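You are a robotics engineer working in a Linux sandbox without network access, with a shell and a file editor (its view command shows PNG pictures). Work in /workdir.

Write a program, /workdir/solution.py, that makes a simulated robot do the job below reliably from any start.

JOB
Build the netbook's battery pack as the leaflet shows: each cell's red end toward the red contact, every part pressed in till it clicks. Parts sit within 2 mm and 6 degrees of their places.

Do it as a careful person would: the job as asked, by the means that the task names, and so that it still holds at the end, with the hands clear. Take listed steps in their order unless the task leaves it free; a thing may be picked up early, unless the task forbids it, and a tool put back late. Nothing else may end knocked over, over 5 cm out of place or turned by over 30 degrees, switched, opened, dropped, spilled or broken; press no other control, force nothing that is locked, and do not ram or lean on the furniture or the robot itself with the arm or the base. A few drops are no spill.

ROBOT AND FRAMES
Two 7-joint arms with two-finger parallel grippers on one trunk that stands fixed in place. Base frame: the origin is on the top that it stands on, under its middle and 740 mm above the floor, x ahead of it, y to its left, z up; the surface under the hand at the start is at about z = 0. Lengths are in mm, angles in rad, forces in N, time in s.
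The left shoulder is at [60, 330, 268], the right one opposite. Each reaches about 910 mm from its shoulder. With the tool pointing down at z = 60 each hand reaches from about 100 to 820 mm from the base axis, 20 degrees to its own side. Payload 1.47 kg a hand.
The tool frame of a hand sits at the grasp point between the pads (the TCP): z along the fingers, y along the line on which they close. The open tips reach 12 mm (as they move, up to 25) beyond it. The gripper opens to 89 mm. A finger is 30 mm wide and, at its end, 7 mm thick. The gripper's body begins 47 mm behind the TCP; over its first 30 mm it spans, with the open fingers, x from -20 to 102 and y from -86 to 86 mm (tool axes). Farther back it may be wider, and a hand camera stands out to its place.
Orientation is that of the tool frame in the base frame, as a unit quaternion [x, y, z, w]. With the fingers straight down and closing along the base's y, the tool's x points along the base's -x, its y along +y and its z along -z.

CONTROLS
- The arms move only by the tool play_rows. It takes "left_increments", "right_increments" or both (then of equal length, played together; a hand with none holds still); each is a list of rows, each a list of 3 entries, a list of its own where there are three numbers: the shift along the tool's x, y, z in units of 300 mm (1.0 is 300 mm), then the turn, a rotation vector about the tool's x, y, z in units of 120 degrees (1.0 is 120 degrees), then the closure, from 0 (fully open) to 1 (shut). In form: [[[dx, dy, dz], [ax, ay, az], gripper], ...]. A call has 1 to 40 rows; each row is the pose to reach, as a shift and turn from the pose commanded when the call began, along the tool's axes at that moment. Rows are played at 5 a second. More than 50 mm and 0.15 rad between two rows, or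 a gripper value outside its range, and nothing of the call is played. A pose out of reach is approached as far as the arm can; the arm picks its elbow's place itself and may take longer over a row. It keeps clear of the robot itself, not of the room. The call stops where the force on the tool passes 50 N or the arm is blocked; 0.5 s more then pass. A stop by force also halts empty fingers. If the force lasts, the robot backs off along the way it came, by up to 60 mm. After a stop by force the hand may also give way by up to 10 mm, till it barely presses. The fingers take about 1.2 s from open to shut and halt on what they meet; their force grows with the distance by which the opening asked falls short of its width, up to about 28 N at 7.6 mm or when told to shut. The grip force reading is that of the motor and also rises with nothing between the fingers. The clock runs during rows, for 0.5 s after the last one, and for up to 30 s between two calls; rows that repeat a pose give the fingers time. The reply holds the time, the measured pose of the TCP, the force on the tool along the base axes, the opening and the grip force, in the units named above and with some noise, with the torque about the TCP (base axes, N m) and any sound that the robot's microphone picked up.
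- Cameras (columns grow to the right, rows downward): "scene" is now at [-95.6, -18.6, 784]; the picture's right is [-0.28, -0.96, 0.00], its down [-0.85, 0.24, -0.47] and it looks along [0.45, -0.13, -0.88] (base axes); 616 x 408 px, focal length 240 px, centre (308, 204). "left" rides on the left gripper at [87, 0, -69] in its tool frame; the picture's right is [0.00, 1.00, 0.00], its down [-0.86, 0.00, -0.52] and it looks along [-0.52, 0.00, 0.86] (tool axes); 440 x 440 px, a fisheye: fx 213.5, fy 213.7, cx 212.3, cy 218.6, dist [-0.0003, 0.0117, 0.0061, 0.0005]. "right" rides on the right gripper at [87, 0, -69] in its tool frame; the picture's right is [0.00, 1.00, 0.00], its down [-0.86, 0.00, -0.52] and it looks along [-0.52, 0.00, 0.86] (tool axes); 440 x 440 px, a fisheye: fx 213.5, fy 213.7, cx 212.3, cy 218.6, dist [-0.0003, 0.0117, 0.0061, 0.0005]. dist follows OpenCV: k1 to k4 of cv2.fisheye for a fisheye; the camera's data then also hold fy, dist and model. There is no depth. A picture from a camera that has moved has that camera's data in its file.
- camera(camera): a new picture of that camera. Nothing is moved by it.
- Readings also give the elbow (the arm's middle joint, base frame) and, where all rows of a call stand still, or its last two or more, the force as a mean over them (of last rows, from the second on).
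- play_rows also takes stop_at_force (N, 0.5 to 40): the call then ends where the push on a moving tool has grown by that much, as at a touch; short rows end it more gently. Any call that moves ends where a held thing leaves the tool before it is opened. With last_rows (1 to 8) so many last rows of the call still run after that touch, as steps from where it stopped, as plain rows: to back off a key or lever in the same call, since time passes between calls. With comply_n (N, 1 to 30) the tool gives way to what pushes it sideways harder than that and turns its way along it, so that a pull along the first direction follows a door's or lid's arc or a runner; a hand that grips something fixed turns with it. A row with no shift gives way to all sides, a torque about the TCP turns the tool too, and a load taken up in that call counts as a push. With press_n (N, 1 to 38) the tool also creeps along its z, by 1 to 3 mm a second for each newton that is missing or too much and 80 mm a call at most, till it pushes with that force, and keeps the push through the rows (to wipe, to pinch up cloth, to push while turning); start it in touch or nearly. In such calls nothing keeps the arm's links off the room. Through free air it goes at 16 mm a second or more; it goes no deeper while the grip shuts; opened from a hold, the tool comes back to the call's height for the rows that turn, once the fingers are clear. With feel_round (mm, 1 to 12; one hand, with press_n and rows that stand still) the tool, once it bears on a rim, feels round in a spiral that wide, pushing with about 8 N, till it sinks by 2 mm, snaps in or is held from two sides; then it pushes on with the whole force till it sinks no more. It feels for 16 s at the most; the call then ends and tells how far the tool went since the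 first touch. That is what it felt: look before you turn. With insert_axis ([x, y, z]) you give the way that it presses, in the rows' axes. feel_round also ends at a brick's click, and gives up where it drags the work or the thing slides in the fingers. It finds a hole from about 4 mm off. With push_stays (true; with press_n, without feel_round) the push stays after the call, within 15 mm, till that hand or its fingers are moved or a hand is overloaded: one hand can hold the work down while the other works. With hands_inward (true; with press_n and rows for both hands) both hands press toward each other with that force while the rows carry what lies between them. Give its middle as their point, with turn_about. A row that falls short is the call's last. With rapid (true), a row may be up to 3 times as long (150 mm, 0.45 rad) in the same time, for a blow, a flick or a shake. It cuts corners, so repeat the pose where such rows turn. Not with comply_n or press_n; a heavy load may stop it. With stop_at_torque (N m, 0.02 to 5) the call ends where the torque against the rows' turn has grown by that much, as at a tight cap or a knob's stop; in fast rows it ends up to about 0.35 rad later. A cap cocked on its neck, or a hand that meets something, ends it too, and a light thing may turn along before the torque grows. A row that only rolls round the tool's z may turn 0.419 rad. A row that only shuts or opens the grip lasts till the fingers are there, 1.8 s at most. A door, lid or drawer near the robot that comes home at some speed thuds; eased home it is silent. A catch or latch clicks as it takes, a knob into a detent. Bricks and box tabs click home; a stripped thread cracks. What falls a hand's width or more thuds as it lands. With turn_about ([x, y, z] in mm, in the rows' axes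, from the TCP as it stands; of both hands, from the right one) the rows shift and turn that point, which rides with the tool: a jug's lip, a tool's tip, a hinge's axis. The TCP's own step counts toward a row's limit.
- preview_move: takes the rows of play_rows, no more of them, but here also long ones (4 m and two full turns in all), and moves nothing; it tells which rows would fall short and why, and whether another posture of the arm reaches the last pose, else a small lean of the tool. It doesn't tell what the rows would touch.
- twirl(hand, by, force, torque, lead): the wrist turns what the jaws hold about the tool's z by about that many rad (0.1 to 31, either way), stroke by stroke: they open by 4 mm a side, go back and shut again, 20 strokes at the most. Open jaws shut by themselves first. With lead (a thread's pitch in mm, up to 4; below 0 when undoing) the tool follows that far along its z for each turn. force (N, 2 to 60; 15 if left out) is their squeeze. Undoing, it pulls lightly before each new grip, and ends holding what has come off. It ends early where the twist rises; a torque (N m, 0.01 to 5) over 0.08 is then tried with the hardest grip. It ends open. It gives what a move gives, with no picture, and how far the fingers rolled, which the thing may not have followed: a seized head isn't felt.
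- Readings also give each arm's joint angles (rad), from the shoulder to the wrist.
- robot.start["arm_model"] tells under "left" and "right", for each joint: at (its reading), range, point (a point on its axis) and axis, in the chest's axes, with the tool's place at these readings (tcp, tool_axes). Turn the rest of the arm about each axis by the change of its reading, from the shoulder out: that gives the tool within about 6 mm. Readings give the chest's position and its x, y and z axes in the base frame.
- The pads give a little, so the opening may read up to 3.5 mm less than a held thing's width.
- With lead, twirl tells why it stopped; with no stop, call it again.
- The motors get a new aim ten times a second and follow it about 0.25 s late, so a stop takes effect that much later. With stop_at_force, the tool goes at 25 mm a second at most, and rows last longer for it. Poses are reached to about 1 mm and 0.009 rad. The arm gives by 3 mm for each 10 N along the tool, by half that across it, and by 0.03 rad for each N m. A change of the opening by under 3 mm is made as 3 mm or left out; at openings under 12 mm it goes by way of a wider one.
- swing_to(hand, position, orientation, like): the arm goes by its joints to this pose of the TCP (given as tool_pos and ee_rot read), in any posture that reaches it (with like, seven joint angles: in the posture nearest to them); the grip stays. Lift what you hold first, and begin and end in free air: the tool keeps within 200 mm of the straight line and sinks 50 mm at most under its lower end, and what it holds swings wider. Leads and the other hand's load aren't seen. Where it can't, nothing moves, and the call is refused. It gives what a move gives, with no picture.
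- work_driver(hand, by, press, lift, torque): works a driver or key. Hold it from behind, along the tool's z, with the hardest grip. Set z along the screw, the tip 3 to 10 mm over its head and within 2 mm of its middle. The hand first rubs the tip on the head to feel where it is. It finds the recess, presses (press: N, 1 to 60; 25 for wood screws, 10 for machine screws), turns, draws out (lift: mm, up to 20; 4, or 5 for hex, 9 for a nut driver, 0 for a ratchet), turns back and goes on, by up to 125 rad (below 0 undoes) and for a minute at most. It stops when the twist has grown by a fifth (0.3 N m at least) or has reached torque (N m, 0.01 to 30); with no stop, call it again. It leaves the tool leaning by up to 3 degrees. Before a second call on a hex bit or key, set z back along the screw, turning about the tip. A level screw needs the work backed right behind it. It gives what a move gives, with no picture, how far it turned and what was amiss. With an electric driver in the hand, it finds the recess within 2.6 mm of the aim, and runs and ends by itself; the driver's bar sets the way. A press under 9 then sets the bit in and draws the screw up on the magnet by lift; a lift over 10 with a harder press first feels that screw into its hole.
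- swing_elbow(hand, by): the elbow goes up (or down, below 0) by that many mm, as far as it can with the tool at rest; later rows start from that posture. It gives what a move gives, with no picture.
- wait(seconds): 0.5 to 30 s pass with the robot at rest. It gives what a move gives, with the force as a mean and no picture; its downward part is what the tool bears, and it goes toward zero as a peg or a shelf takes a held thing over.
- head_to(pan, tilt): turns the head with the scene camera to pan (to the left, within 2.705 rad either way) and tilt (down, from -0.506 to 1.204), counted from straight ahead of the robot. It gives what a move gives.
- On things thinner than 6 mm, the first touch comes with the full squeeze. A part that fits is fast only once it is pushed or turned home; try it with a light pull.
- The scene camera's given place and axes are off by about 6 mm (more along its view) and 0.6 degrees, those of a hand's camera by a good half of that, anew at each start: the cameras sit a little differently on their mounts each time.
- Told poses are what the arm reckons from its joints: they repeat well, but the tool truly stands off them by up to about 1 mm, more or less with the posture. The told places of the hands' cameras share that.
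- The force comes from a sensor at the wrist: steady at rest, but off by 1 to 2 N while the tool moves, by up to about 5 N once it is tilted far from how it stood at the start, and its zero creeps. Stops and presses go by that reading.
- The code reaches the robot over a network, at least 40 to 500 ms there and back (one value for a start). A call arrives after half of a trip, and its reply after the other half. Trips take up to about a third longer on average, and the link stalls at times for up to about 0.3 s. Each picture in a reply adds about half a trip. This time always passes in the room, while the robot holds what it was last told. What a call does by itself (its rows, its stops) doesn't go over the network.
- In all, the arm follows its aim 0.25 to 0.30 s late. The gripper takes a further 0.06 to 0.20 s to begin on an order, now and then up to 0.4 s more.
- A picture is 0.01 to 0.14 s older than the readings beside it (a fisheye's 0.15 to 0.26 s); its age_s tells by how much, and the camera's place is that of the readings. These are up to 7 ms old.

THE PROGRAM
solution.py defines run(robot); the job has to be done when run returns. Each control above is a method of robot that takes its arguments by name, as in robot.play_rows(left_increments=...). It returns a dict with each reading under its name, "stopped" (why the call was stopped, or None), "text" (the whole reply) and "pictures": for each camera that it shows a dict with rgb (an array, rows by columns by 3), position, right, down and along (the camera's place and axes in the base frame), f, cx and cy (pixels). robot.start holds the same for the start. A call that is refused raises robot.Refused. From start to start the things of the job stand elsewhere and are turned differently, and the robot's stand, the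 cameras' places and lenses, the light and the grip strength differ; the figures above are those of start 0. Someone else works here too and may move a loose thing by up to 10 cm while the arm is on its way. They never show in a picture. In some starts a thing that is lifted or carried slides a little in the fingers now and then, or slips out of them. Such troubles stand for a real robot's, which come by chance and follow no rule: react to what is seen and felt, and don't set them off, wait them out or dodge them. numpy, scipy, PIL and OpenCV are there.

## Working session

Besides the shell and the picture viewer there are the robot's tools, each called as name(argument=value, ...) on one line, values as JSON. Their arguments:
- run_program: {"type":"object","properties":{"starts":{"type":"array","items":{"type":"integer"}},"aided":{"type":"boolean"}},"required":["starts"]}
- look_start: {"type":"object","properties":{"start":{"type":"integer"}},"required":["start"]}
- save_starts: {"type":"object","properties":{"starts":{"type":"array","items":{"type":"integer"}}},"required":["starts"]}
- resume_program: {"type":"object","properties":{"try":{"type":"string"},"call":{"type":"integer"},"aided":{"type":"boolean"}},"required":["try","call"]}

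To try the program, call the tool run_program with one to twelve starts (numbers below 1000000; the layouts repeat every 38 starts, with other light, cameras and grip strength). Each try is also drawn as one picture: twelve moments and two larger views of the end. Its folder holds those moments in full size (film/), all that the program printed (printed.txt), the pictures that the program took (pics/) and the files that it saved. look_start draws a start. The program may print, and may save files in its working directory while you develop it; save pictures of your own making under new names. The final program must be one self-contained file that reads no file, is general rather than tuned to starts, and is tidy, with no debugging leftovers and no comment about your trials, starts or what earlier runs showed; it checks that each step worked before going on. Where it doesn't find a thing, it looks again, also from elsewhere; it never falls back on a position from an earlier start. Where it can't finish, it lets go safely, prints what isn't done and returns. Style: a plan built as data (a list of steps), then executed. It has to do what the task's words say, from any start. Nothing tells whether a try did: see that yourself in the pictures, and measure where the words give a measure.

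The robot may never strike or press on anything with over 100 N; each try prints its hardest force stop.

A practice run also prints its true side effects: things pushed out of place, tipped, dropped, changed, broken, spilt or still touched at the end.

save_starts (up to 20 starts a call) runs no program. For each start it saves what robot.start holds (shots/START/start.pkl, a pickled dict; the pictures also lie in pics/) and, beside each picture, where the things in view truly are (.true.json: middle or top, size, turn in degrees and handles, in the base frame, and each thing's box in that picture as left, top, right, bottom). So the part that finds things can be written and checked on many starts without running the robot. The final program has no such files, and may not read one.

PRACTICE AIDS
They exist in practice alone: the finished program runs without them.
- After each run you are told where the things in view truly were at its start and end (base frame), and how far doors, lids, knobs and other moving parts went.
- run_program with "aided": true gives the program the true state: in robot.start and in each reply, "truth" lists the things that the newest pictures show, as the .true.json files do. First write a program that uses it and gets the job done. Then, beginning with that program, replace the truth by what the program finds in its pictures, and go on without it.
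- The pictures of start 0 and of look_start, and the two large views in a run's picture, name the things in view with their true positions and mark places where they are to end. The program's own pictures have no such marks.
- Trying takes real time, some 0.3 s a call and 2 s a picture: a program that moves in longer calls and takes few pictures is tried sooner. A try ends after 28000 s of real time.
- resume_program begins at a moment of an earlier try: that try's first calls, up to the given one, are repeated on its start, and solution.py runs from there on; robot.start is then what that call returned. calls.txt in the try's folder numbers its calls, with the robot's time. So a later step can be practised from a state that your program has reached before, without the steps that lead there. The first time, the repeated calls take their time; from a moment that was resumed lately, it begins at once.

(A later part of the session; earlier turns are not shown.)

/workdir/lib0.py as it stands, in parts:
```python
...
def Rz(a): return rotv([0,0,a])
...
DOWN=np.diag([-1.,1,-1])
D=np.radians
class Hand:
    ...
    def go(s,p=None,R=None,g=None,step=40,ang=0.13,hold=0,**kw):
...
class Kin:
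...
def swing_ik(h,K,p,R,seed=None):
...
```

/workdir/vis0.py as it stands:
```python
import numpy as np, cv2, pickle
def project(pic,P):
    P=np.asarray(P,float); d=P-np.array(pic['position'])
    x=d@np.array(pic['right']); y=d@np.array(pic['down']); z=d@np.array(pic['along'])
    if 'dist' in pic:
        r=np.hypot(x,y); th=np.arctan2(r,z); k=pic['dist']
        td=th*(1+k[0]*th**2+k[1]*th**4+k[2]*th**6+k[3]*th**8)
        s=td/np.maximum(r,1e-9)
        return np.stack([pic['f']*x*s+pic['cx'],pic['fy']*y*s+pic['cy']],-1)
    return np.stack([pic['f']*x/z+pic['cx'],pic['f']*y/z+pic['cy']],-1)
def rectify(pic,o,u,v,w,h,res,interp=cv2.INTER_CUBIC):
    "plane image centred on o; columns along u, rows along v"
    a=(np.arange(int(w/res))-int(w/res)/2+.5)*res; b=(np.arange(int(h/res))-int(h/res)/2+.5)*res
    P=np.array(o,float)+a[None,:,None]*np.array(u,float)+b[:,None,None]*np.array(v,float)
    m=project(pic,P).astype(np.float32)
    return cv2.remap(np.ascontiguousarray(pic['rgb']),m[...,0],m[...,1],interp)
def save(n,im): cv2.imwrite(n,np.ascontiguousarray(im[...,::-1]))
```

```bash
cd /workdir; grep -v -E '^(left_|right_|chest|head)' runs/006_start1/printed.txt | cut -c1-200 | head -32; python3 - <<'E'
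from vis0 import *
def ld(k): return pickle.load(open(f'runs/006_start1/g{k}.pkl','rb'))
def grid(im,res,w,h,oz):
    im=im.copy()
    for a in range(-200,201,10):
        c=int(round((a+w/2)/res-.5)); r=int(round((a-oz+h/2)/res-.5))
        ov=im.copy(); col=(255,0,0) if a%50==0 else (255,255,0)
        cv2.line(ov,(c,0),(c,im.shape[0]),col,1); cv2.line(ov,(0,r),(im.shape[1],r),col,1); im=cv2.addWeighted(im,.7,ov,.3,0)
    return im
ims=[]
for k in (0,2,3,4):
    d=ld(k); R=d['R']; print(d['w'],R.round(2)[:,0])
    # plane through the finger side that faces the camera
    side=np.sign(R[:,0]@(np.array(d['pic']['position'])-d['p']))
    im=rectify(d['pic'],d['p']+R@[side*12,0,-40],R[:,1],R[:,2],200,160,0.25)
    ims.append(grid((255*(im/255)**.6).astype(np.uint8),.25,200,160,-40))
save('pics/a.png',np.vstack([np.hstack(ims[:2]),np.hstack(ims[2:4])]))
ims=[]
for k in (5,7):
    d=ld(k); R=d['R']
    im=rectify(d['pic'],d['p']+R@[0,7 if k==5 else 0,-100],R[:,0],R[:,2],260,300,0.3)
    ims.append(grid((255*(im/255)**.6).astype(np.uint8),.3,260,300,-100))
save('pics/b.png',np.hstack(ims))
E
```

```text
[[-2.22044605e-16  1.00000000e+00  0.00000000e+00]
 [ 5.15038075e-01  1.14361426e-16 -8.57167301e-01]
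 [-8.57167301e-01 -1.90329375e-16 -5.15038075e-01]] [ 1.15463195e-16 -1.00498368e+00  2.79425194e-03]
left swing [ 0.64 -0.5  -0.13  2.71  1.31  0.82  1.16] [ 0.63 -0.5  -0.12  2.71  1.32  0.83  1.16] [329.6  26.1 253.5] 5.0
time_s: 5.0
right swing [ 0.79 -0.26  0.    2.4  -0.    1.01  2.36] [ 0.77 -0.26  0.01  2.39  0.    1.01  2.35] [330.1 -59.7 199.6] 11.6
0 88.9 0.1
0.25 67.0 0.1
0.5 44.6 0.1
0.75 22.0 0.0
1 0.0 22.5
right swing [ 0.71 -0.36  0.    2.48 -0.    1.02 -2.44] [ 0.71 -0.36 -0.01  2.48 -0.    1.02 -2.44] [ 330.3 -100.2  199.7] 7.7
1 0.0
0 88.9
right swing [ 0.45 -0.49  0.    2.74 -0.    0.89 -2.69] [ 0.47 -0.49 -0.03  2.74 -0.01  0.89 -2.69] [ 329.7 -200.3  150.3] 2.1
right swing [ 0.91 -0.45  0.    2.88 -0.    0.72 -2.23] [ 0.92 -0.45 -0.    2.88 -0.    0.72 -2.22] [ 230.1 -109.9  100.2] 2.3
STOP stopped in row 16 (right hand): the force on the tool changed by as much as was asked; the commanded pose now lies on the row's line, as far along as the tool got
0 88.9 24.4 [0.4 0.  0.2] [ 230.1 -109.8   24.4] [ 0.2 -0.1  0.5]
time_s: 59.2
right joints allow a turn about the tool's z of: [5.76, -0.873]
stopped in row 16 (right hand): the force on the tool changed by as much as was asked; the commanded pose now lies on the row's line, as far along as the tool got
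STOP stopped in row 12 (right hand): the force on the tool changed by as much as was asked; the commanded pose now lies on the row's line, as far along as the tool got
0.2 70.9 30.6 [0.  0.2 0.9] [ 229.8 -109.6   30.6] [-0.3 -0.1  0.6]
STOP stopped in row 9 (right hand): the force on the tool changed by as much as was asked; the commanded pose now lies on the row's line, as far along as the tool got
0.4 52.9 34.5 [-0.4  0.   0.3] [ 230.4 -111.    34.5] [-0.4  0.4 -0.3]
STOP stopped in row 9 (right hand): the force on the tool changed by as much as was asked; the commanded pose now lies on the row's line, as far along as the tool got
0.5 44.6 35.9 [-0.3 -0.3  0.6] [ 230.  -110.2   36. ] [-0.7  0.1  0.7]
STOP stopped in row 8 (right hand): the force on the tool changed by as much as was asked; the commanded pose now lies on the row's line, as far along as the tool got
0.6 36.0 36.7 [0.3 0.2 0.1] [ 229.7 -110.4   36.7] [ 0.6  0.2 -0.1]
STOP stopped in row 8 (right hand): the force on the tool changed by as much as was asked; the commanded pose now lies on the row's line, as far along as the tool got
0.7 26.6 37.1 [ 0.2 -0.1  0.3] [ 230.2 -110.5   37.1] [-0.3 -0.2  0.7]
STOP stopped in row 8 (right hand): the force on the tool changed by as much as was asked; the commanded pose now lies on the row's line, as far along as the tool got
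88.9 [ 0. -1.  0.]
44.6 [ 0. -1.  0.]
22.0 [ 0. -1.  0.]
0.0 [ 0. -1.  0.]
```

View /workdir/pics/a.png

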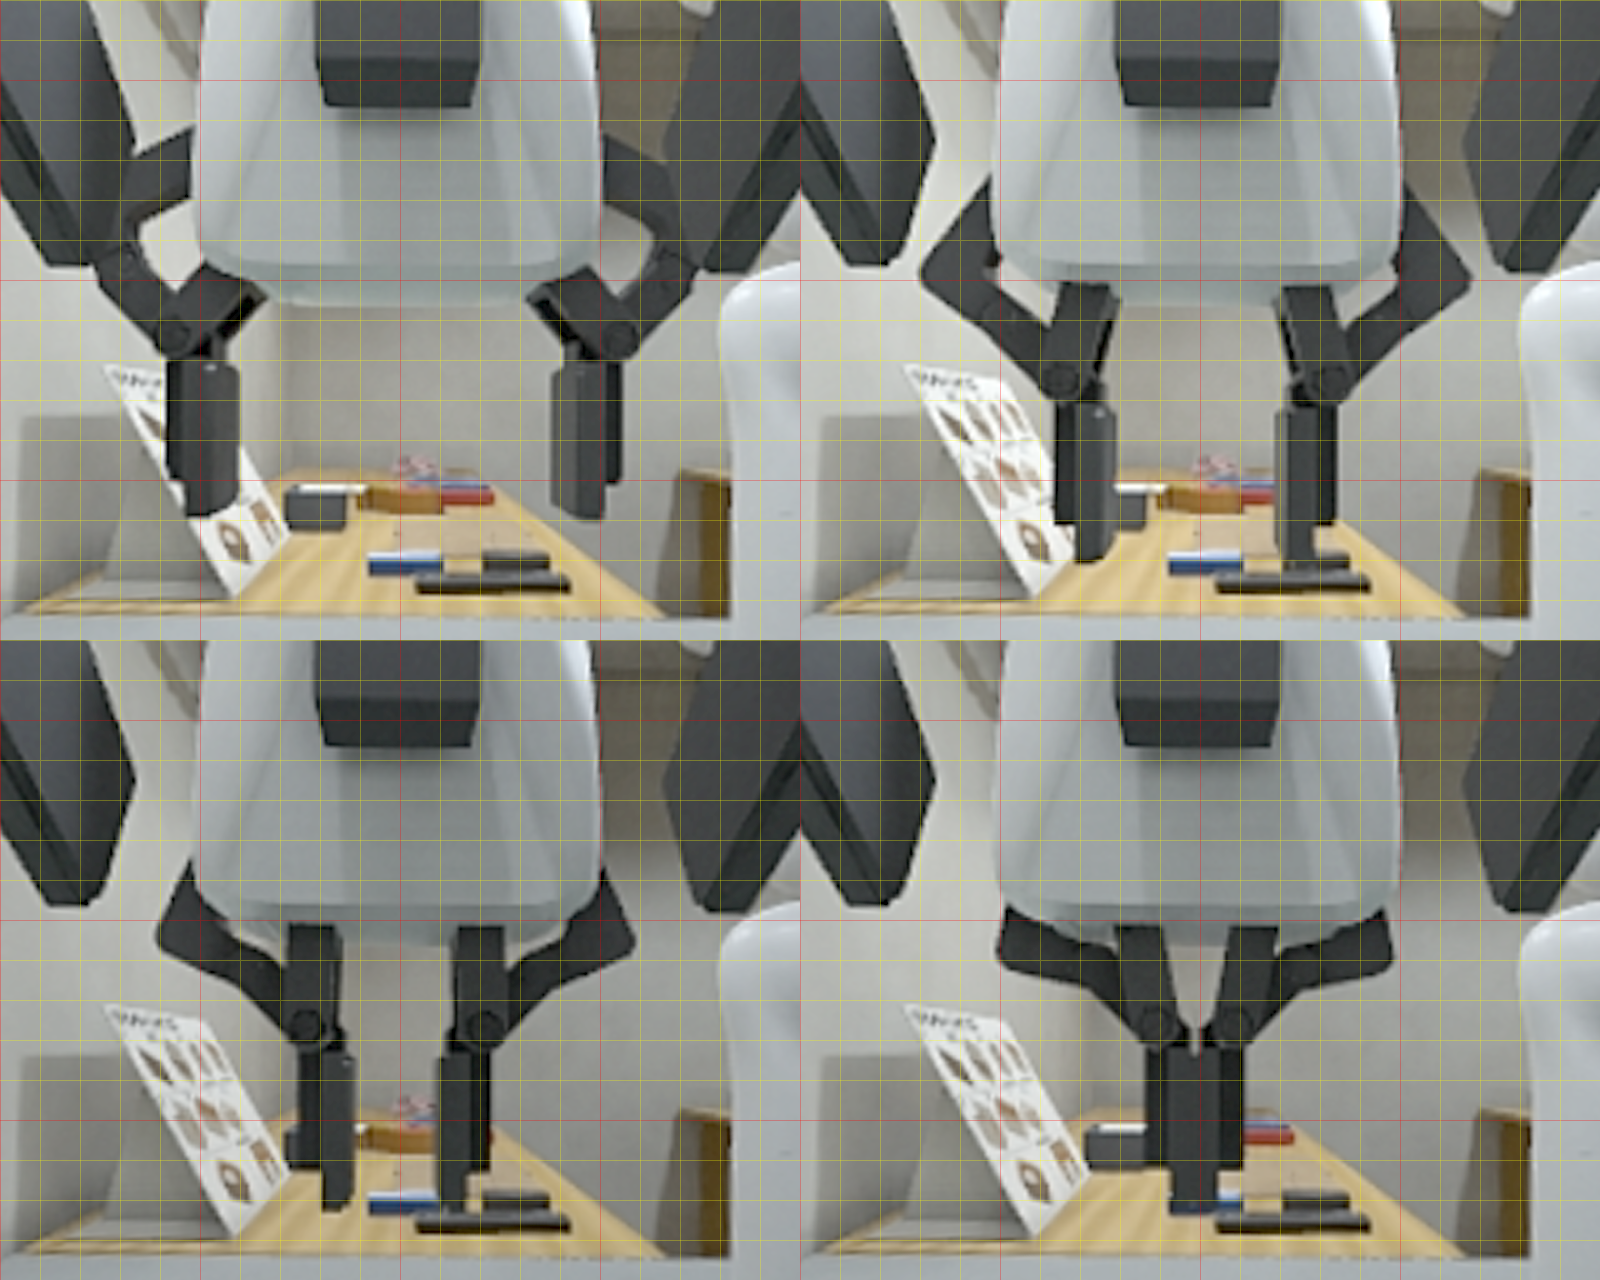

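View /workdir/pics/b.png

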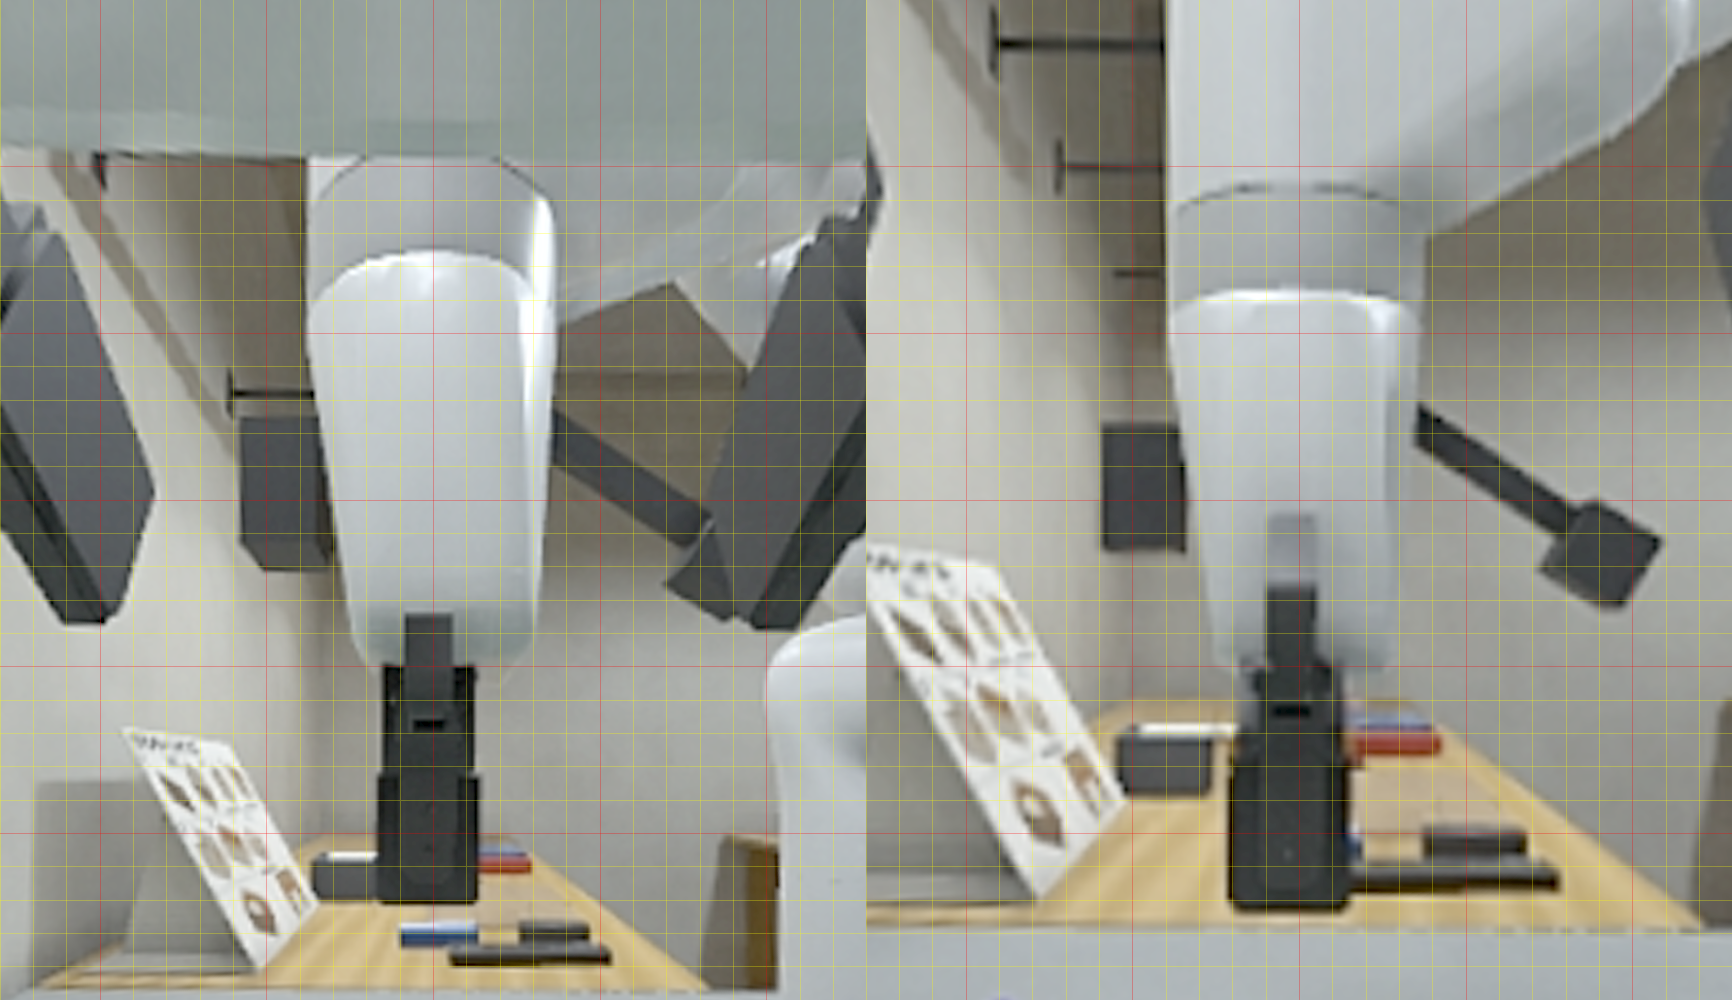

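```bash
cd /workdir
cat > solution.py <<'E'
import sys,time; sys.path.insert(0,'/workdir')
from lib0 import *
def run(robot):
    H={n:Hand(robot,n) for n in('left','right')}; K={n:Kin(robot.start,n) for n in H}
    sx,sy=[t for t in robot.start['truth'] if t['name']=='battery shell'][0]['centre'][:2]
    t0=time.time()
    for n,s in (('left',1),('right',-1)):
        swing_ik(H[n],K[n],[380,s*380,250],Rz(s*D(-45))@DOWN if n=='left' else Rz(D(60))@DOWN)
    for n,s in (('left',1),('right',-1)):
        h=H[n]; k=0
        def shot():
            nonlocal k
            pic=h.pic(); pickle.dump(dict(pic=pic,p=h.mp,R=h.mR,w=h.w,q=h.q),open(f'{n}{k}.pkl','wb')); k+=1
        for yaw,cs in ((0,[(-25,100),(-25,35),(-25,-35),(-25,-100),(-70,0)]),(90*s,[(0,70*-s),(0,-140*-s+0*s)]),(-90*s,[(0,140*s),(0,60*s),(0,-20*s),(0,-90*s)]),(-180*s,[(30,-100),(30,-35),(30,35),(30,100),(110,0)])):
            R=Rz(D(yaw))@DOWN
            for i,(dx,dy) in enumerate(cs):
                p=np.array([sx+dx,sy+dy,128])-R@[87,0,-69]
                if i==0:
                    h.go(h.p+[0,0,max(0,140-h.p[2])])
                    mid=p*[1,1,0]+[0,0,140]
                    swing_ik(h,K[n],mid,R)
                h.go(p,R,hold=2); shot()
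        h.go(h.p+[0,0,80])
        swing_ik(h,K[n],[sx-60,sy+s*50,150],Rz(D(-90*s))@DOWN)
        for g in (0,.3,.55,.8,1):
            h.go(g=g); h.go(hold=2); shot()
        h.go(g=0)
        swing_ik(h,K[n],[380,s*380,250],Rz(s*D(-45))@DOWN if n=='left' else Rz(D(60))@DOWN)
        print(time.time()-t0)
E
```

```text
(no output)
```

run_program(starts=[2])

```text
start 2: the program crashed; ended at 0 s after 0 calls; force stops 0; side effects: none; picture: runs/007_start2/film.png
truly, at the start (base frame, mm): black contact middle [416.0, 148.0, 15.0], turned -106.0 degrees; link contact middle [358.0, 137.0, 15.0], turned -21.0 degrees; link contact middle [417.0, 248.0, 15.0], turned -108.0 degrees; red contact middle [325.0, 293.0, 15.0], turned -157.0 degrees; lithium cell middle [424.0, -240.0, 26.0], turned -90.0 degrees; lithium cell middle [392.0, -313.0, 21.0], turned 118.0 degrees; lithium cell middle [349.0, -240.0, 26.0], turned -90.0 degrees; lithium cell middle [488.0, -394.0, 21.0], turned 151.0 degrees; lithium cell middle [175.0, -166.0, 9.0], turned -83.0 degrees; lithium cell middle [227.0, -402.0, 21.0], turned 9.0 degrees; protection board middle [440.0, 203.0, 15.0], turned 5.0 degrees; blade connector middle [264.0, -27.0, 15.0], turned -37.0 degrees; battery lid middle [440.0, -45.0, 19.0], turned -90.0 degrees; battery shell middle [330.0, -45.0, 23.0], turned -90.0 degrees; green work board middle [340.0, -45.0, 10.0], turned -90.0 degrees; battery leaflet middle [605.0, -45.0, 133.0], turned -90.0 degrees
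truly, at the end (base frame, mm): black contact middle [416.0, 148.0, 15.0], turned -106.0 degrees; link contact middle [358.0, 137.0, 15.0], turned -21.0 degrees; link contact middle [417.0, 248.0, 15.0], turned -108.0 degrees; red contact middle [325.0, 293.0, 15.0], turned -157.0 degrees; lithium cell middle [424.0, -240.0, 26.0], turned -90.0 degrees; lithium cell middle [392.0, -313.0, 21.0], turned 118.0 degrees; lithium cell middle [349.0, -240.0, 26.0], turned -90.0 degrees; lithium cell middle [488.0, -394.0, 21.0], turned 151.0 degrees; lithium cell middle [175.0, -166.0, 9.0], turned -83.0 degrees; lithium cell middle [227.0, -402.0, 21.0], turned 9.0 degrees; protection board middle [440.0, 203.0, 15.0], turned 5.0 degrees; blade connector middle [264.0, -27.0, 15.0], turned -37.0 degrees; battery lid middle [440.0, -45.0, 19.0], turned -90.0 degrees; battery shell middle [330.0, -45.0, 23.0], turned -90.0 degrees; green work board middle [340.0, -45.0, 10.0], turned -90.0 degrees; battery leaflet middle [605.0, -45.0, 133.0], turned -90.0 degrees
Traceback (most recent call last):
  File "solution.py", line 5, in run
    sx,sy=[t for t in robot.start['truth'] if t['name']=='battery shell'][0]['centre'][:2]
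                      ~~~~~~~~~~~^^^^^^^^^
KeyError: 'truth'
```

run_program(starts=[2], aided=true)

```text
start 2: the program ran to its end; ended at 163 s after 120 calls; force stops 0; side effects: none; picture: runs/008_start2/film.png
truly, at the start (base frame, mm): black contact middle [416.0, 148.0, 15.0], turned -106.0 degrees; link contact middle [358.0, 137.0, 15.0], turned -21.0 degrees; link contact middle [417.0, 248.0, 15.0], turned -108.0 degrees; red contact middle [325.0, 293.0, 15.0], turned -157.0 degrees; lithium cell middle [424.0, -240.0, 26.0], turned -90.0 degrees; lithium cell middle [392.0, -313.0, 21.0], turned 118.0 degrees; lithium cell middle [349.0, -240.0, 26.0], turned -90.0 degrees; lithium cell middle [488.0, -394.0, 21.0], turned 151.0 degrees; lithium cell middle [175.0, -166.0, 9.0], turned -83.0 degrees; lithium cell middle [227.0, -402.0, 21.0], turned 9.0 degrees; protection board middle [440.0, 203.0, 15.0], turned 5.0 degrees; blade connector middle [264.0, -27.0, 15.0], turned -37.0 degrees; battery lid middle [440.0, -45.0, 19.0], turned -90.0 degrees; battery shell middle [330.0, -45.0, 23.0], turned -90.0 degrees; green work board middle [340.0, -45.0, 10.0], turned -90.0 degrees; battery leaflet middle [605.0, -45.0, 133.0], turned -90.0 degrees
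truly, at the end (base frame, mm): black contact middle [416.0, 148.0, 15.0], turned -106.0 degrees; link contact middle [358.0, 137.0, 15.0], turned -21.0 degrees; link contact middle [417.0, 248.0, 15.0], turned -108.0 degrees; red contact middle [325.0, 293.0, 15.0], turned -157.0 degrees; lithium cell middle [424.0, -240.0, 26.0], turned -90.0 degrees; lithium cell middle [392.0, -313.0, 21.0], turned 118.0 degrees; lithium cell middle [349.0, -240.0, 26.0], turned -90.0 degrees; lithium cell middle [488.0, -394.0, 21.0], turned 151.0 degrees; lithium cell middle [175.0, -166.0, 9.0], turned -83.0 degrees; lithium cell middle [227.0, -402.0, 21.0], turned 9.0 degrees; protection board middle [440.0, 203.0, 15.0], turned 5.0 degrees; blade connector middle [264.0, -27.0, 15.0], turned -37.0 degrees; battery lid middle [440.0, -45.0, 19.0], turned -90.0 degrees; battery shell middle [330.0, -45.0, 23.0], turned -90.0 degrees; green work board middle [340.0, -45.0, 10.0], turned -90.0 degrees; battery leaflet middle [605.0, -45.0, 133.0], turned -90.0 degrees
left swing [-0.16 -0.52 -0.    2.46  0.    1.2   2.2 ] [-0.19 -0.52  0.03  2.46  0.02  1.2   2.18] [379.9 379.9 249.5] 6.2
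right swing [-0.16 -0.52 -0.    2.46  0.    1.2   1.94] [-0.16 -0.52  0.    2.46  0.    1.2   1.94] [ 380.3 -380.4  250.1] 12.1
left swing [ 0.69 -0.01 -0.    2.32  0.    0.83 -2.45] [ 0.63 -0.    0.06  2.32 -0.    0.83 -2.45] [392.1  54.9 140.4] 6.2
left swing [ 0.92  0.05  0.    2.26  0.    0.84 -0.65] [ 0.84  0.05  0.09  2.26 -0.01  0.84 -0.64] [329.6 -28.1 139.5] 2.8
left swing [ 0.87 -0.04 -0.    2.36  0.    0.82  2.44] [ 0.78 -0.04  0.1   2.36  0.    0.83  2.44] [330.2   8.1 140.2] 4.9
left swing [1.15 0.26 0.   1.97 0.   0.91 1.15] [ 1.11  0.26  0.04  1.97 -0.02  0.9   1.16] [ 273.1 -145.3  140.3] 2.8
left swing [ 1.   -0.17 -0.    2.46  0.    0.85  2.57] [ 0.96 -0.17  0.04  2.47  0.01  0.84  2.56] [270.    5.6 150. ] 2.9
left swing [-0.16 -0.52 -0.    2.46  0.    1.2   2.2 ] [-0.18 -0.52  0.01  2.46  0.01  1.2   2.19] [380.1 380.4 249.8] 2.3
65.14858341217041
right swing [ 0.86  0.23 -0.    2.02 -0.    0.89 -2.28] [ 0.78  0.23  0.08  2.02 -0.02  0.89 -2.27] [392.2  55.  139.5] 5.8
right swing [ 0.78 -0.17  0.    2.5  -0.    0.81 -0.79] [ 0.77 -0.17  0.01  2.5   0.    0.81 -0.79] [330.3 -62.5 140. ] 2.8
right swing [ 0.71 -0.25 -0.    2.58  0.    0.82  2.28] [ 0.7  -0.25  0.01  2.57  0.    0.82  2.28] [330.6 -98.  139.8] 5.0
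right swing [ 0.72 -0.55 -0.    2.81  0.    0.88  0.72] [ 0.69 -0.55  0.02  2.81  0.01  0.88  0.71] [ 273.3 -145.   140.6] 3.3
right swing [ 0.84 -0.43 -0.    2.69  0.    0.88  2.41] [ 0.79 -0.43  0.05  2.7   0.03  0.87  2.39] [270.1 -95.7 150. ] 2.8
right swing [-0.16 -0.52 -0.    2.46  0.    1.2   1.94] [-0.17 -0.52  0.01  2.45  0.01  1.2   1.92] [ 380.  -380.7  250.7] 2.1
125.8226990699768
```

```bash
cd /workdir; cat >> vis0.py <<'E'
from scipy.spatial.transform import Rotation as Rot
def axes(pic):
    M=np.array([pic['right'],pic['down'],pic['along']],float).T
    u,_,v=np.linalg.svd(M); return u@v
def corrected(pic,c):
    "c: shift (camera axes), rotvec (camera axes)"
    M=axes(pic); N=M@Rot.from_rotvec(c[3:6]).as_matrix()
    q=dict(pic); q['position']=np.array(pic['position'])+M@c[:3]; q['right'],q['down'],q['along']=N.T
    if len(c)>6:
        q['f']=pic['f']*(1+c[6]); q['fy']=pic['fy']*(1+c[6])
    if len(c)>7: q['cx']=pic['cx']+c[7]; q['cy']=pic['cy']+c[8]
    return q
def rays(pic,uv):
    uv=np.asarray(uv,float)
    x=(uv[...,0]-pic['cx'])/pic['f']; y=(uv[...,1]-pic['cy'])/pic.get('fy',pic['f'])
    if 'dist' in pic:
        td=np.hypot(x,y); th=td.copy(); k=pic['dist']
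        for _ in range(6): th=td/(1+k[0]*th**2+k[1]*th**4+k[2]*th**6+k[3]*th**8)
        s=np.sin(th)/np.maximum(td,1e-9); d=np.stack([x*s,y*s,np.cos(th)],-1)
    else:
        d=np.stack([x,y,np.ones_like(x)],-1); d/=np.linalg.norm(d,axis=-1,keepdims=True)
    return d@np.array([pic['right'],pic['down'],pic['along']])
E
cat > calib0.py <<'E'
from vis0 import *
from scipy.optimize import least_squares
import sys
run=sys.argv[1]; sx,sy=float(sys.argv[2]),float(sys.argv[3])
# planar photometric patches: lid label (z=26.5), board (z=12)
def hp(im):
    g=np.log(im.astype(np.float32).mean(-1)+8)
    return cv2.GaussianBlur(g,(0,0),1.0)-cv2.GaussianBlur(g,(0,0),5)
out={}
for n in ('left','right'):
    V=[pickle.load(open(f'{run}/{n}{k}.pkl','rb')) for k in range(16)]
    sift=cv2.SIFT_create(contrastThreshold=0.01)
    F=[]
    res=.4;W,Hh=480,380;o=np.array([sx+10,sy,18.])
    for v in V:
        im=rectify(v['pic'],o,[0,1,0],[1,0,0],W,Hh,res)
        kp,de=sift.detectAndCompute(cv2.cvtColor(im,cv2.COLOR_RGB2GRAY),None)
        a=np.array([k.pt for k in kp]); P=o+np.c_[(a[:,1]-int(Hh/res)/2+.5)*res,(a[:,0]-int(W/res)/2+.5)*res,0*a[:,0]]
        uv=project(v['pic'],P); ok=(uv[:,1]<250)&(uv[:,1]>4)&(np.hypot(uv[:,0]-212,uv[:,1]-219)<235)&(np.array([k.size for k in kp])<12)&(uv[:,0]>4)&(uv[:,0]<435)
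        F.append((P[ok],uv[ok],de[ok]))
    M=[]
    for i in range(16):
        for j in range(i):
            d=np.linalg.norm(F[i][0][:,None]-F[j][0][None],axis=2)
            dd=np.sqrt(np.maximum(0,(F[i][2]**2).sum(1)[:,None]+(F[j][2]**2).sum(1)[None]-2*F[i][2]@F[j][2].T)); dd[d>18]=1e4
            b=dd.argmin(1); s=np.sort(dd,1)
            for a in np.where((s[:,0]<200)&(s[:,0]<.7*s[:,1]))[0]: M.append((i,j,*F[i][1][a],*F[j][1][b[a]]))
    M=np.array(M); I=M[:,0].astype(int); J=M[:,1].astype(int); print(n,len(M))
    def geo(c):
        pics=[corrected(v['pic'],c) for v in V]
        A=np.zeros((len(M),3));B=A.copy()
        for k in range(16): A[I==k]=rays(pics[k],M[I==k,2:4]); B[J==k]=rays(pics[k],M[J==k,4:6])
        C=np.array([p['position'] for p in pics]); N=np.cross(A,B); N/=np.linalg.norm(N,axis=1)[:,None]
        w=C[J]-C[I]; cr=np.cross(A,B); t=(np.cross(w,B)*cr).sum(1)/(cr**2).sum(1)
        return (w*N).sum(1),C[I]+A*t[:,None],np.linalg.norm(cr,axis=1)
    r=least_squares(lambda c:np.r_[geo(c)[0],c[:3]/3.5*.3,c[3:6]/.006*.3],np.zeros(6),loss='cauchy',f_scale=.3,x_scale=[1,1,1,.005,.005,.005])
    e,P,cr=geo(r.x); print(r.x.round(4),np.median(abs(e)),np.median(abs(geo(np.zeros(6))[0])))
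    z=P[(abs(e)<.3)&(cr>.4),2]; h,b=np.histogram(z,np.arange(8,36,.5)); print([(x,y) for x,y in zip(b.tolist(),h.tolist()) if y>10])
    print('sd',np.sqrt(np.diag(np.linalg.inv(r.jac.T@r.jac)))*.3)
    out[n]=r.x
pickle.dump(out,open(f'{run}/calib.pkl','wb'))
E
python3 calib0.py runs/008_start2 330 -45
```

```text
left 1255
[ 1.3733 -1.0694  2.2096 -0.0097  0.0059  0.003 ] 0.26131298228860345 2.962778717291496
[(14.5, 13), (15.0, 24), (15.5, 24), (16.0, 24), (16.5, 16), (22.0, 27), (22.5, 31)]
sd [5.36378435e-02 2.68997892e+00 4.46593946e+00 4.79503210e-04
 2.81810660e-04 2.18777815e-04]
right 4319
[ 1.40460e+00  1.08571e+01 -1.88897e+01  1.90000e-03 -1.90000e-03
 -5.00000e-03] 1.2740308270021163 1.8256745162659918
[]
sd [3.95325898e-02 5.51439068e+00 9.17485616e+00 4.30431545e-04
 1.81030235e-04 1.45755151e-04]
```

```bash
cd /workdir; cat > fit0.py <<'E'
from vis0 import *
from scipy.optimize import least_squares
from scipy.ndimage import map_coordinates
def seg_samples(segs,step=2.):
    P=[];T=[];I=[]
    for i,(a,b) in enumerate(segs):
        a=np.array(a,float);b=np.array(b,float);L=np.linalg.norm(b-a);n=max(1,int(L/step))
        P.append(a+(b-a)*((np.arange(n)+.5)/n)[:,None]);T.append(np.tile((b-a)/L,(n,1)));I+= [i]*n
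    return np.vstack(P),np.vstack(T),np.array(I)
def valid(pic,uv):
    ok=(uv[:,0]>5)&(uv[:,0]<434)&(uv[:,1]>5)&(uv[:,1]<250)&(np.hypot(uv[:,0]-pic['cx'],uv[:,1]-pic['cy'])<228)
    return ok
def find_edges(pic,P,T,rad,want=None):
    uv=project(pic,P); t=project(pic,P+T*.5)-uv; t/=np.linalg.norm(t,axis=1)[:,None]; n=np.c_[-t[:,1],t[:,0]]
    s=np.arange(-rad-1,rad+1.01,.25)
    im=pic['rgb'].astype(np.float32)
    prof=0
    for o in (-1,0,1):
        g=(uv[:,None]+n[:,None]*s[None,:,None]+t[:,None]*o).astype(np.float32)
        prof=prof+cv2.remap(im,g[...,0],g[...,1],cv2.INTER_CUBIC)/3
    d=np.linalg.norm(prof[:,4:]-prof[:,:-4],axis=2); s=s[2:-2]
    k=np.clip((d*np.exp(-.5*(s/rad)**2)).argmax(1),3,len(s)-4); i=np.arange(len(k))
    w=np.stack([d[i,k+j] for j in range(-3,4)],1); w=np.maximum(0,w-.5*w.max(1,keepdims=True))
    off=s[k]+.25*(w*np.arange(-3,4)).sum(1)/np.maximum(w.sum(1),1e-6)
    return uv+n*off[:,None],n,d[i,k]*valid(pic,uv)
def rect(x0,x1,y0,y1,z): return [((x0,y0,z),(x1,y0,z)),((x1,y0,z),(x1,y1,z)),((x1,y1,z),(x0,y1,z)),((x0,y1,z),(x0,y0,z))]
E
python3 - <<'E'
from fit0 import *
run='runs/008_start2'
c=pickle.load(open(f'{run}/calib.pkl','rb'))['left']
V=[pickle.load(open(f'{run}/left{k}.pkl','rb')) for k in range(16)]
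ims=[]
for k,z in ((15,26.4),(4,12)):
    im=rectify(corrected(V[k]['pic'],c),[440 if k==15 else 260,-45,z],[0,-1,0],[-1,0,0],300,150,.2)
    ims.append(im)
save('pics/a.png',np.vstack(ims))
save('pics/b.png',np.hstack([cv2.resize(pickle.load(open(f'{run}/{n}{k}.pkl','rb'))['pic']['rgb'],None,fx=2,fy=2,interpolation=cv2.INTER_CUBIC) for n,k in (('left',16),('right',19))]))
E
```

```text
(no output)
```

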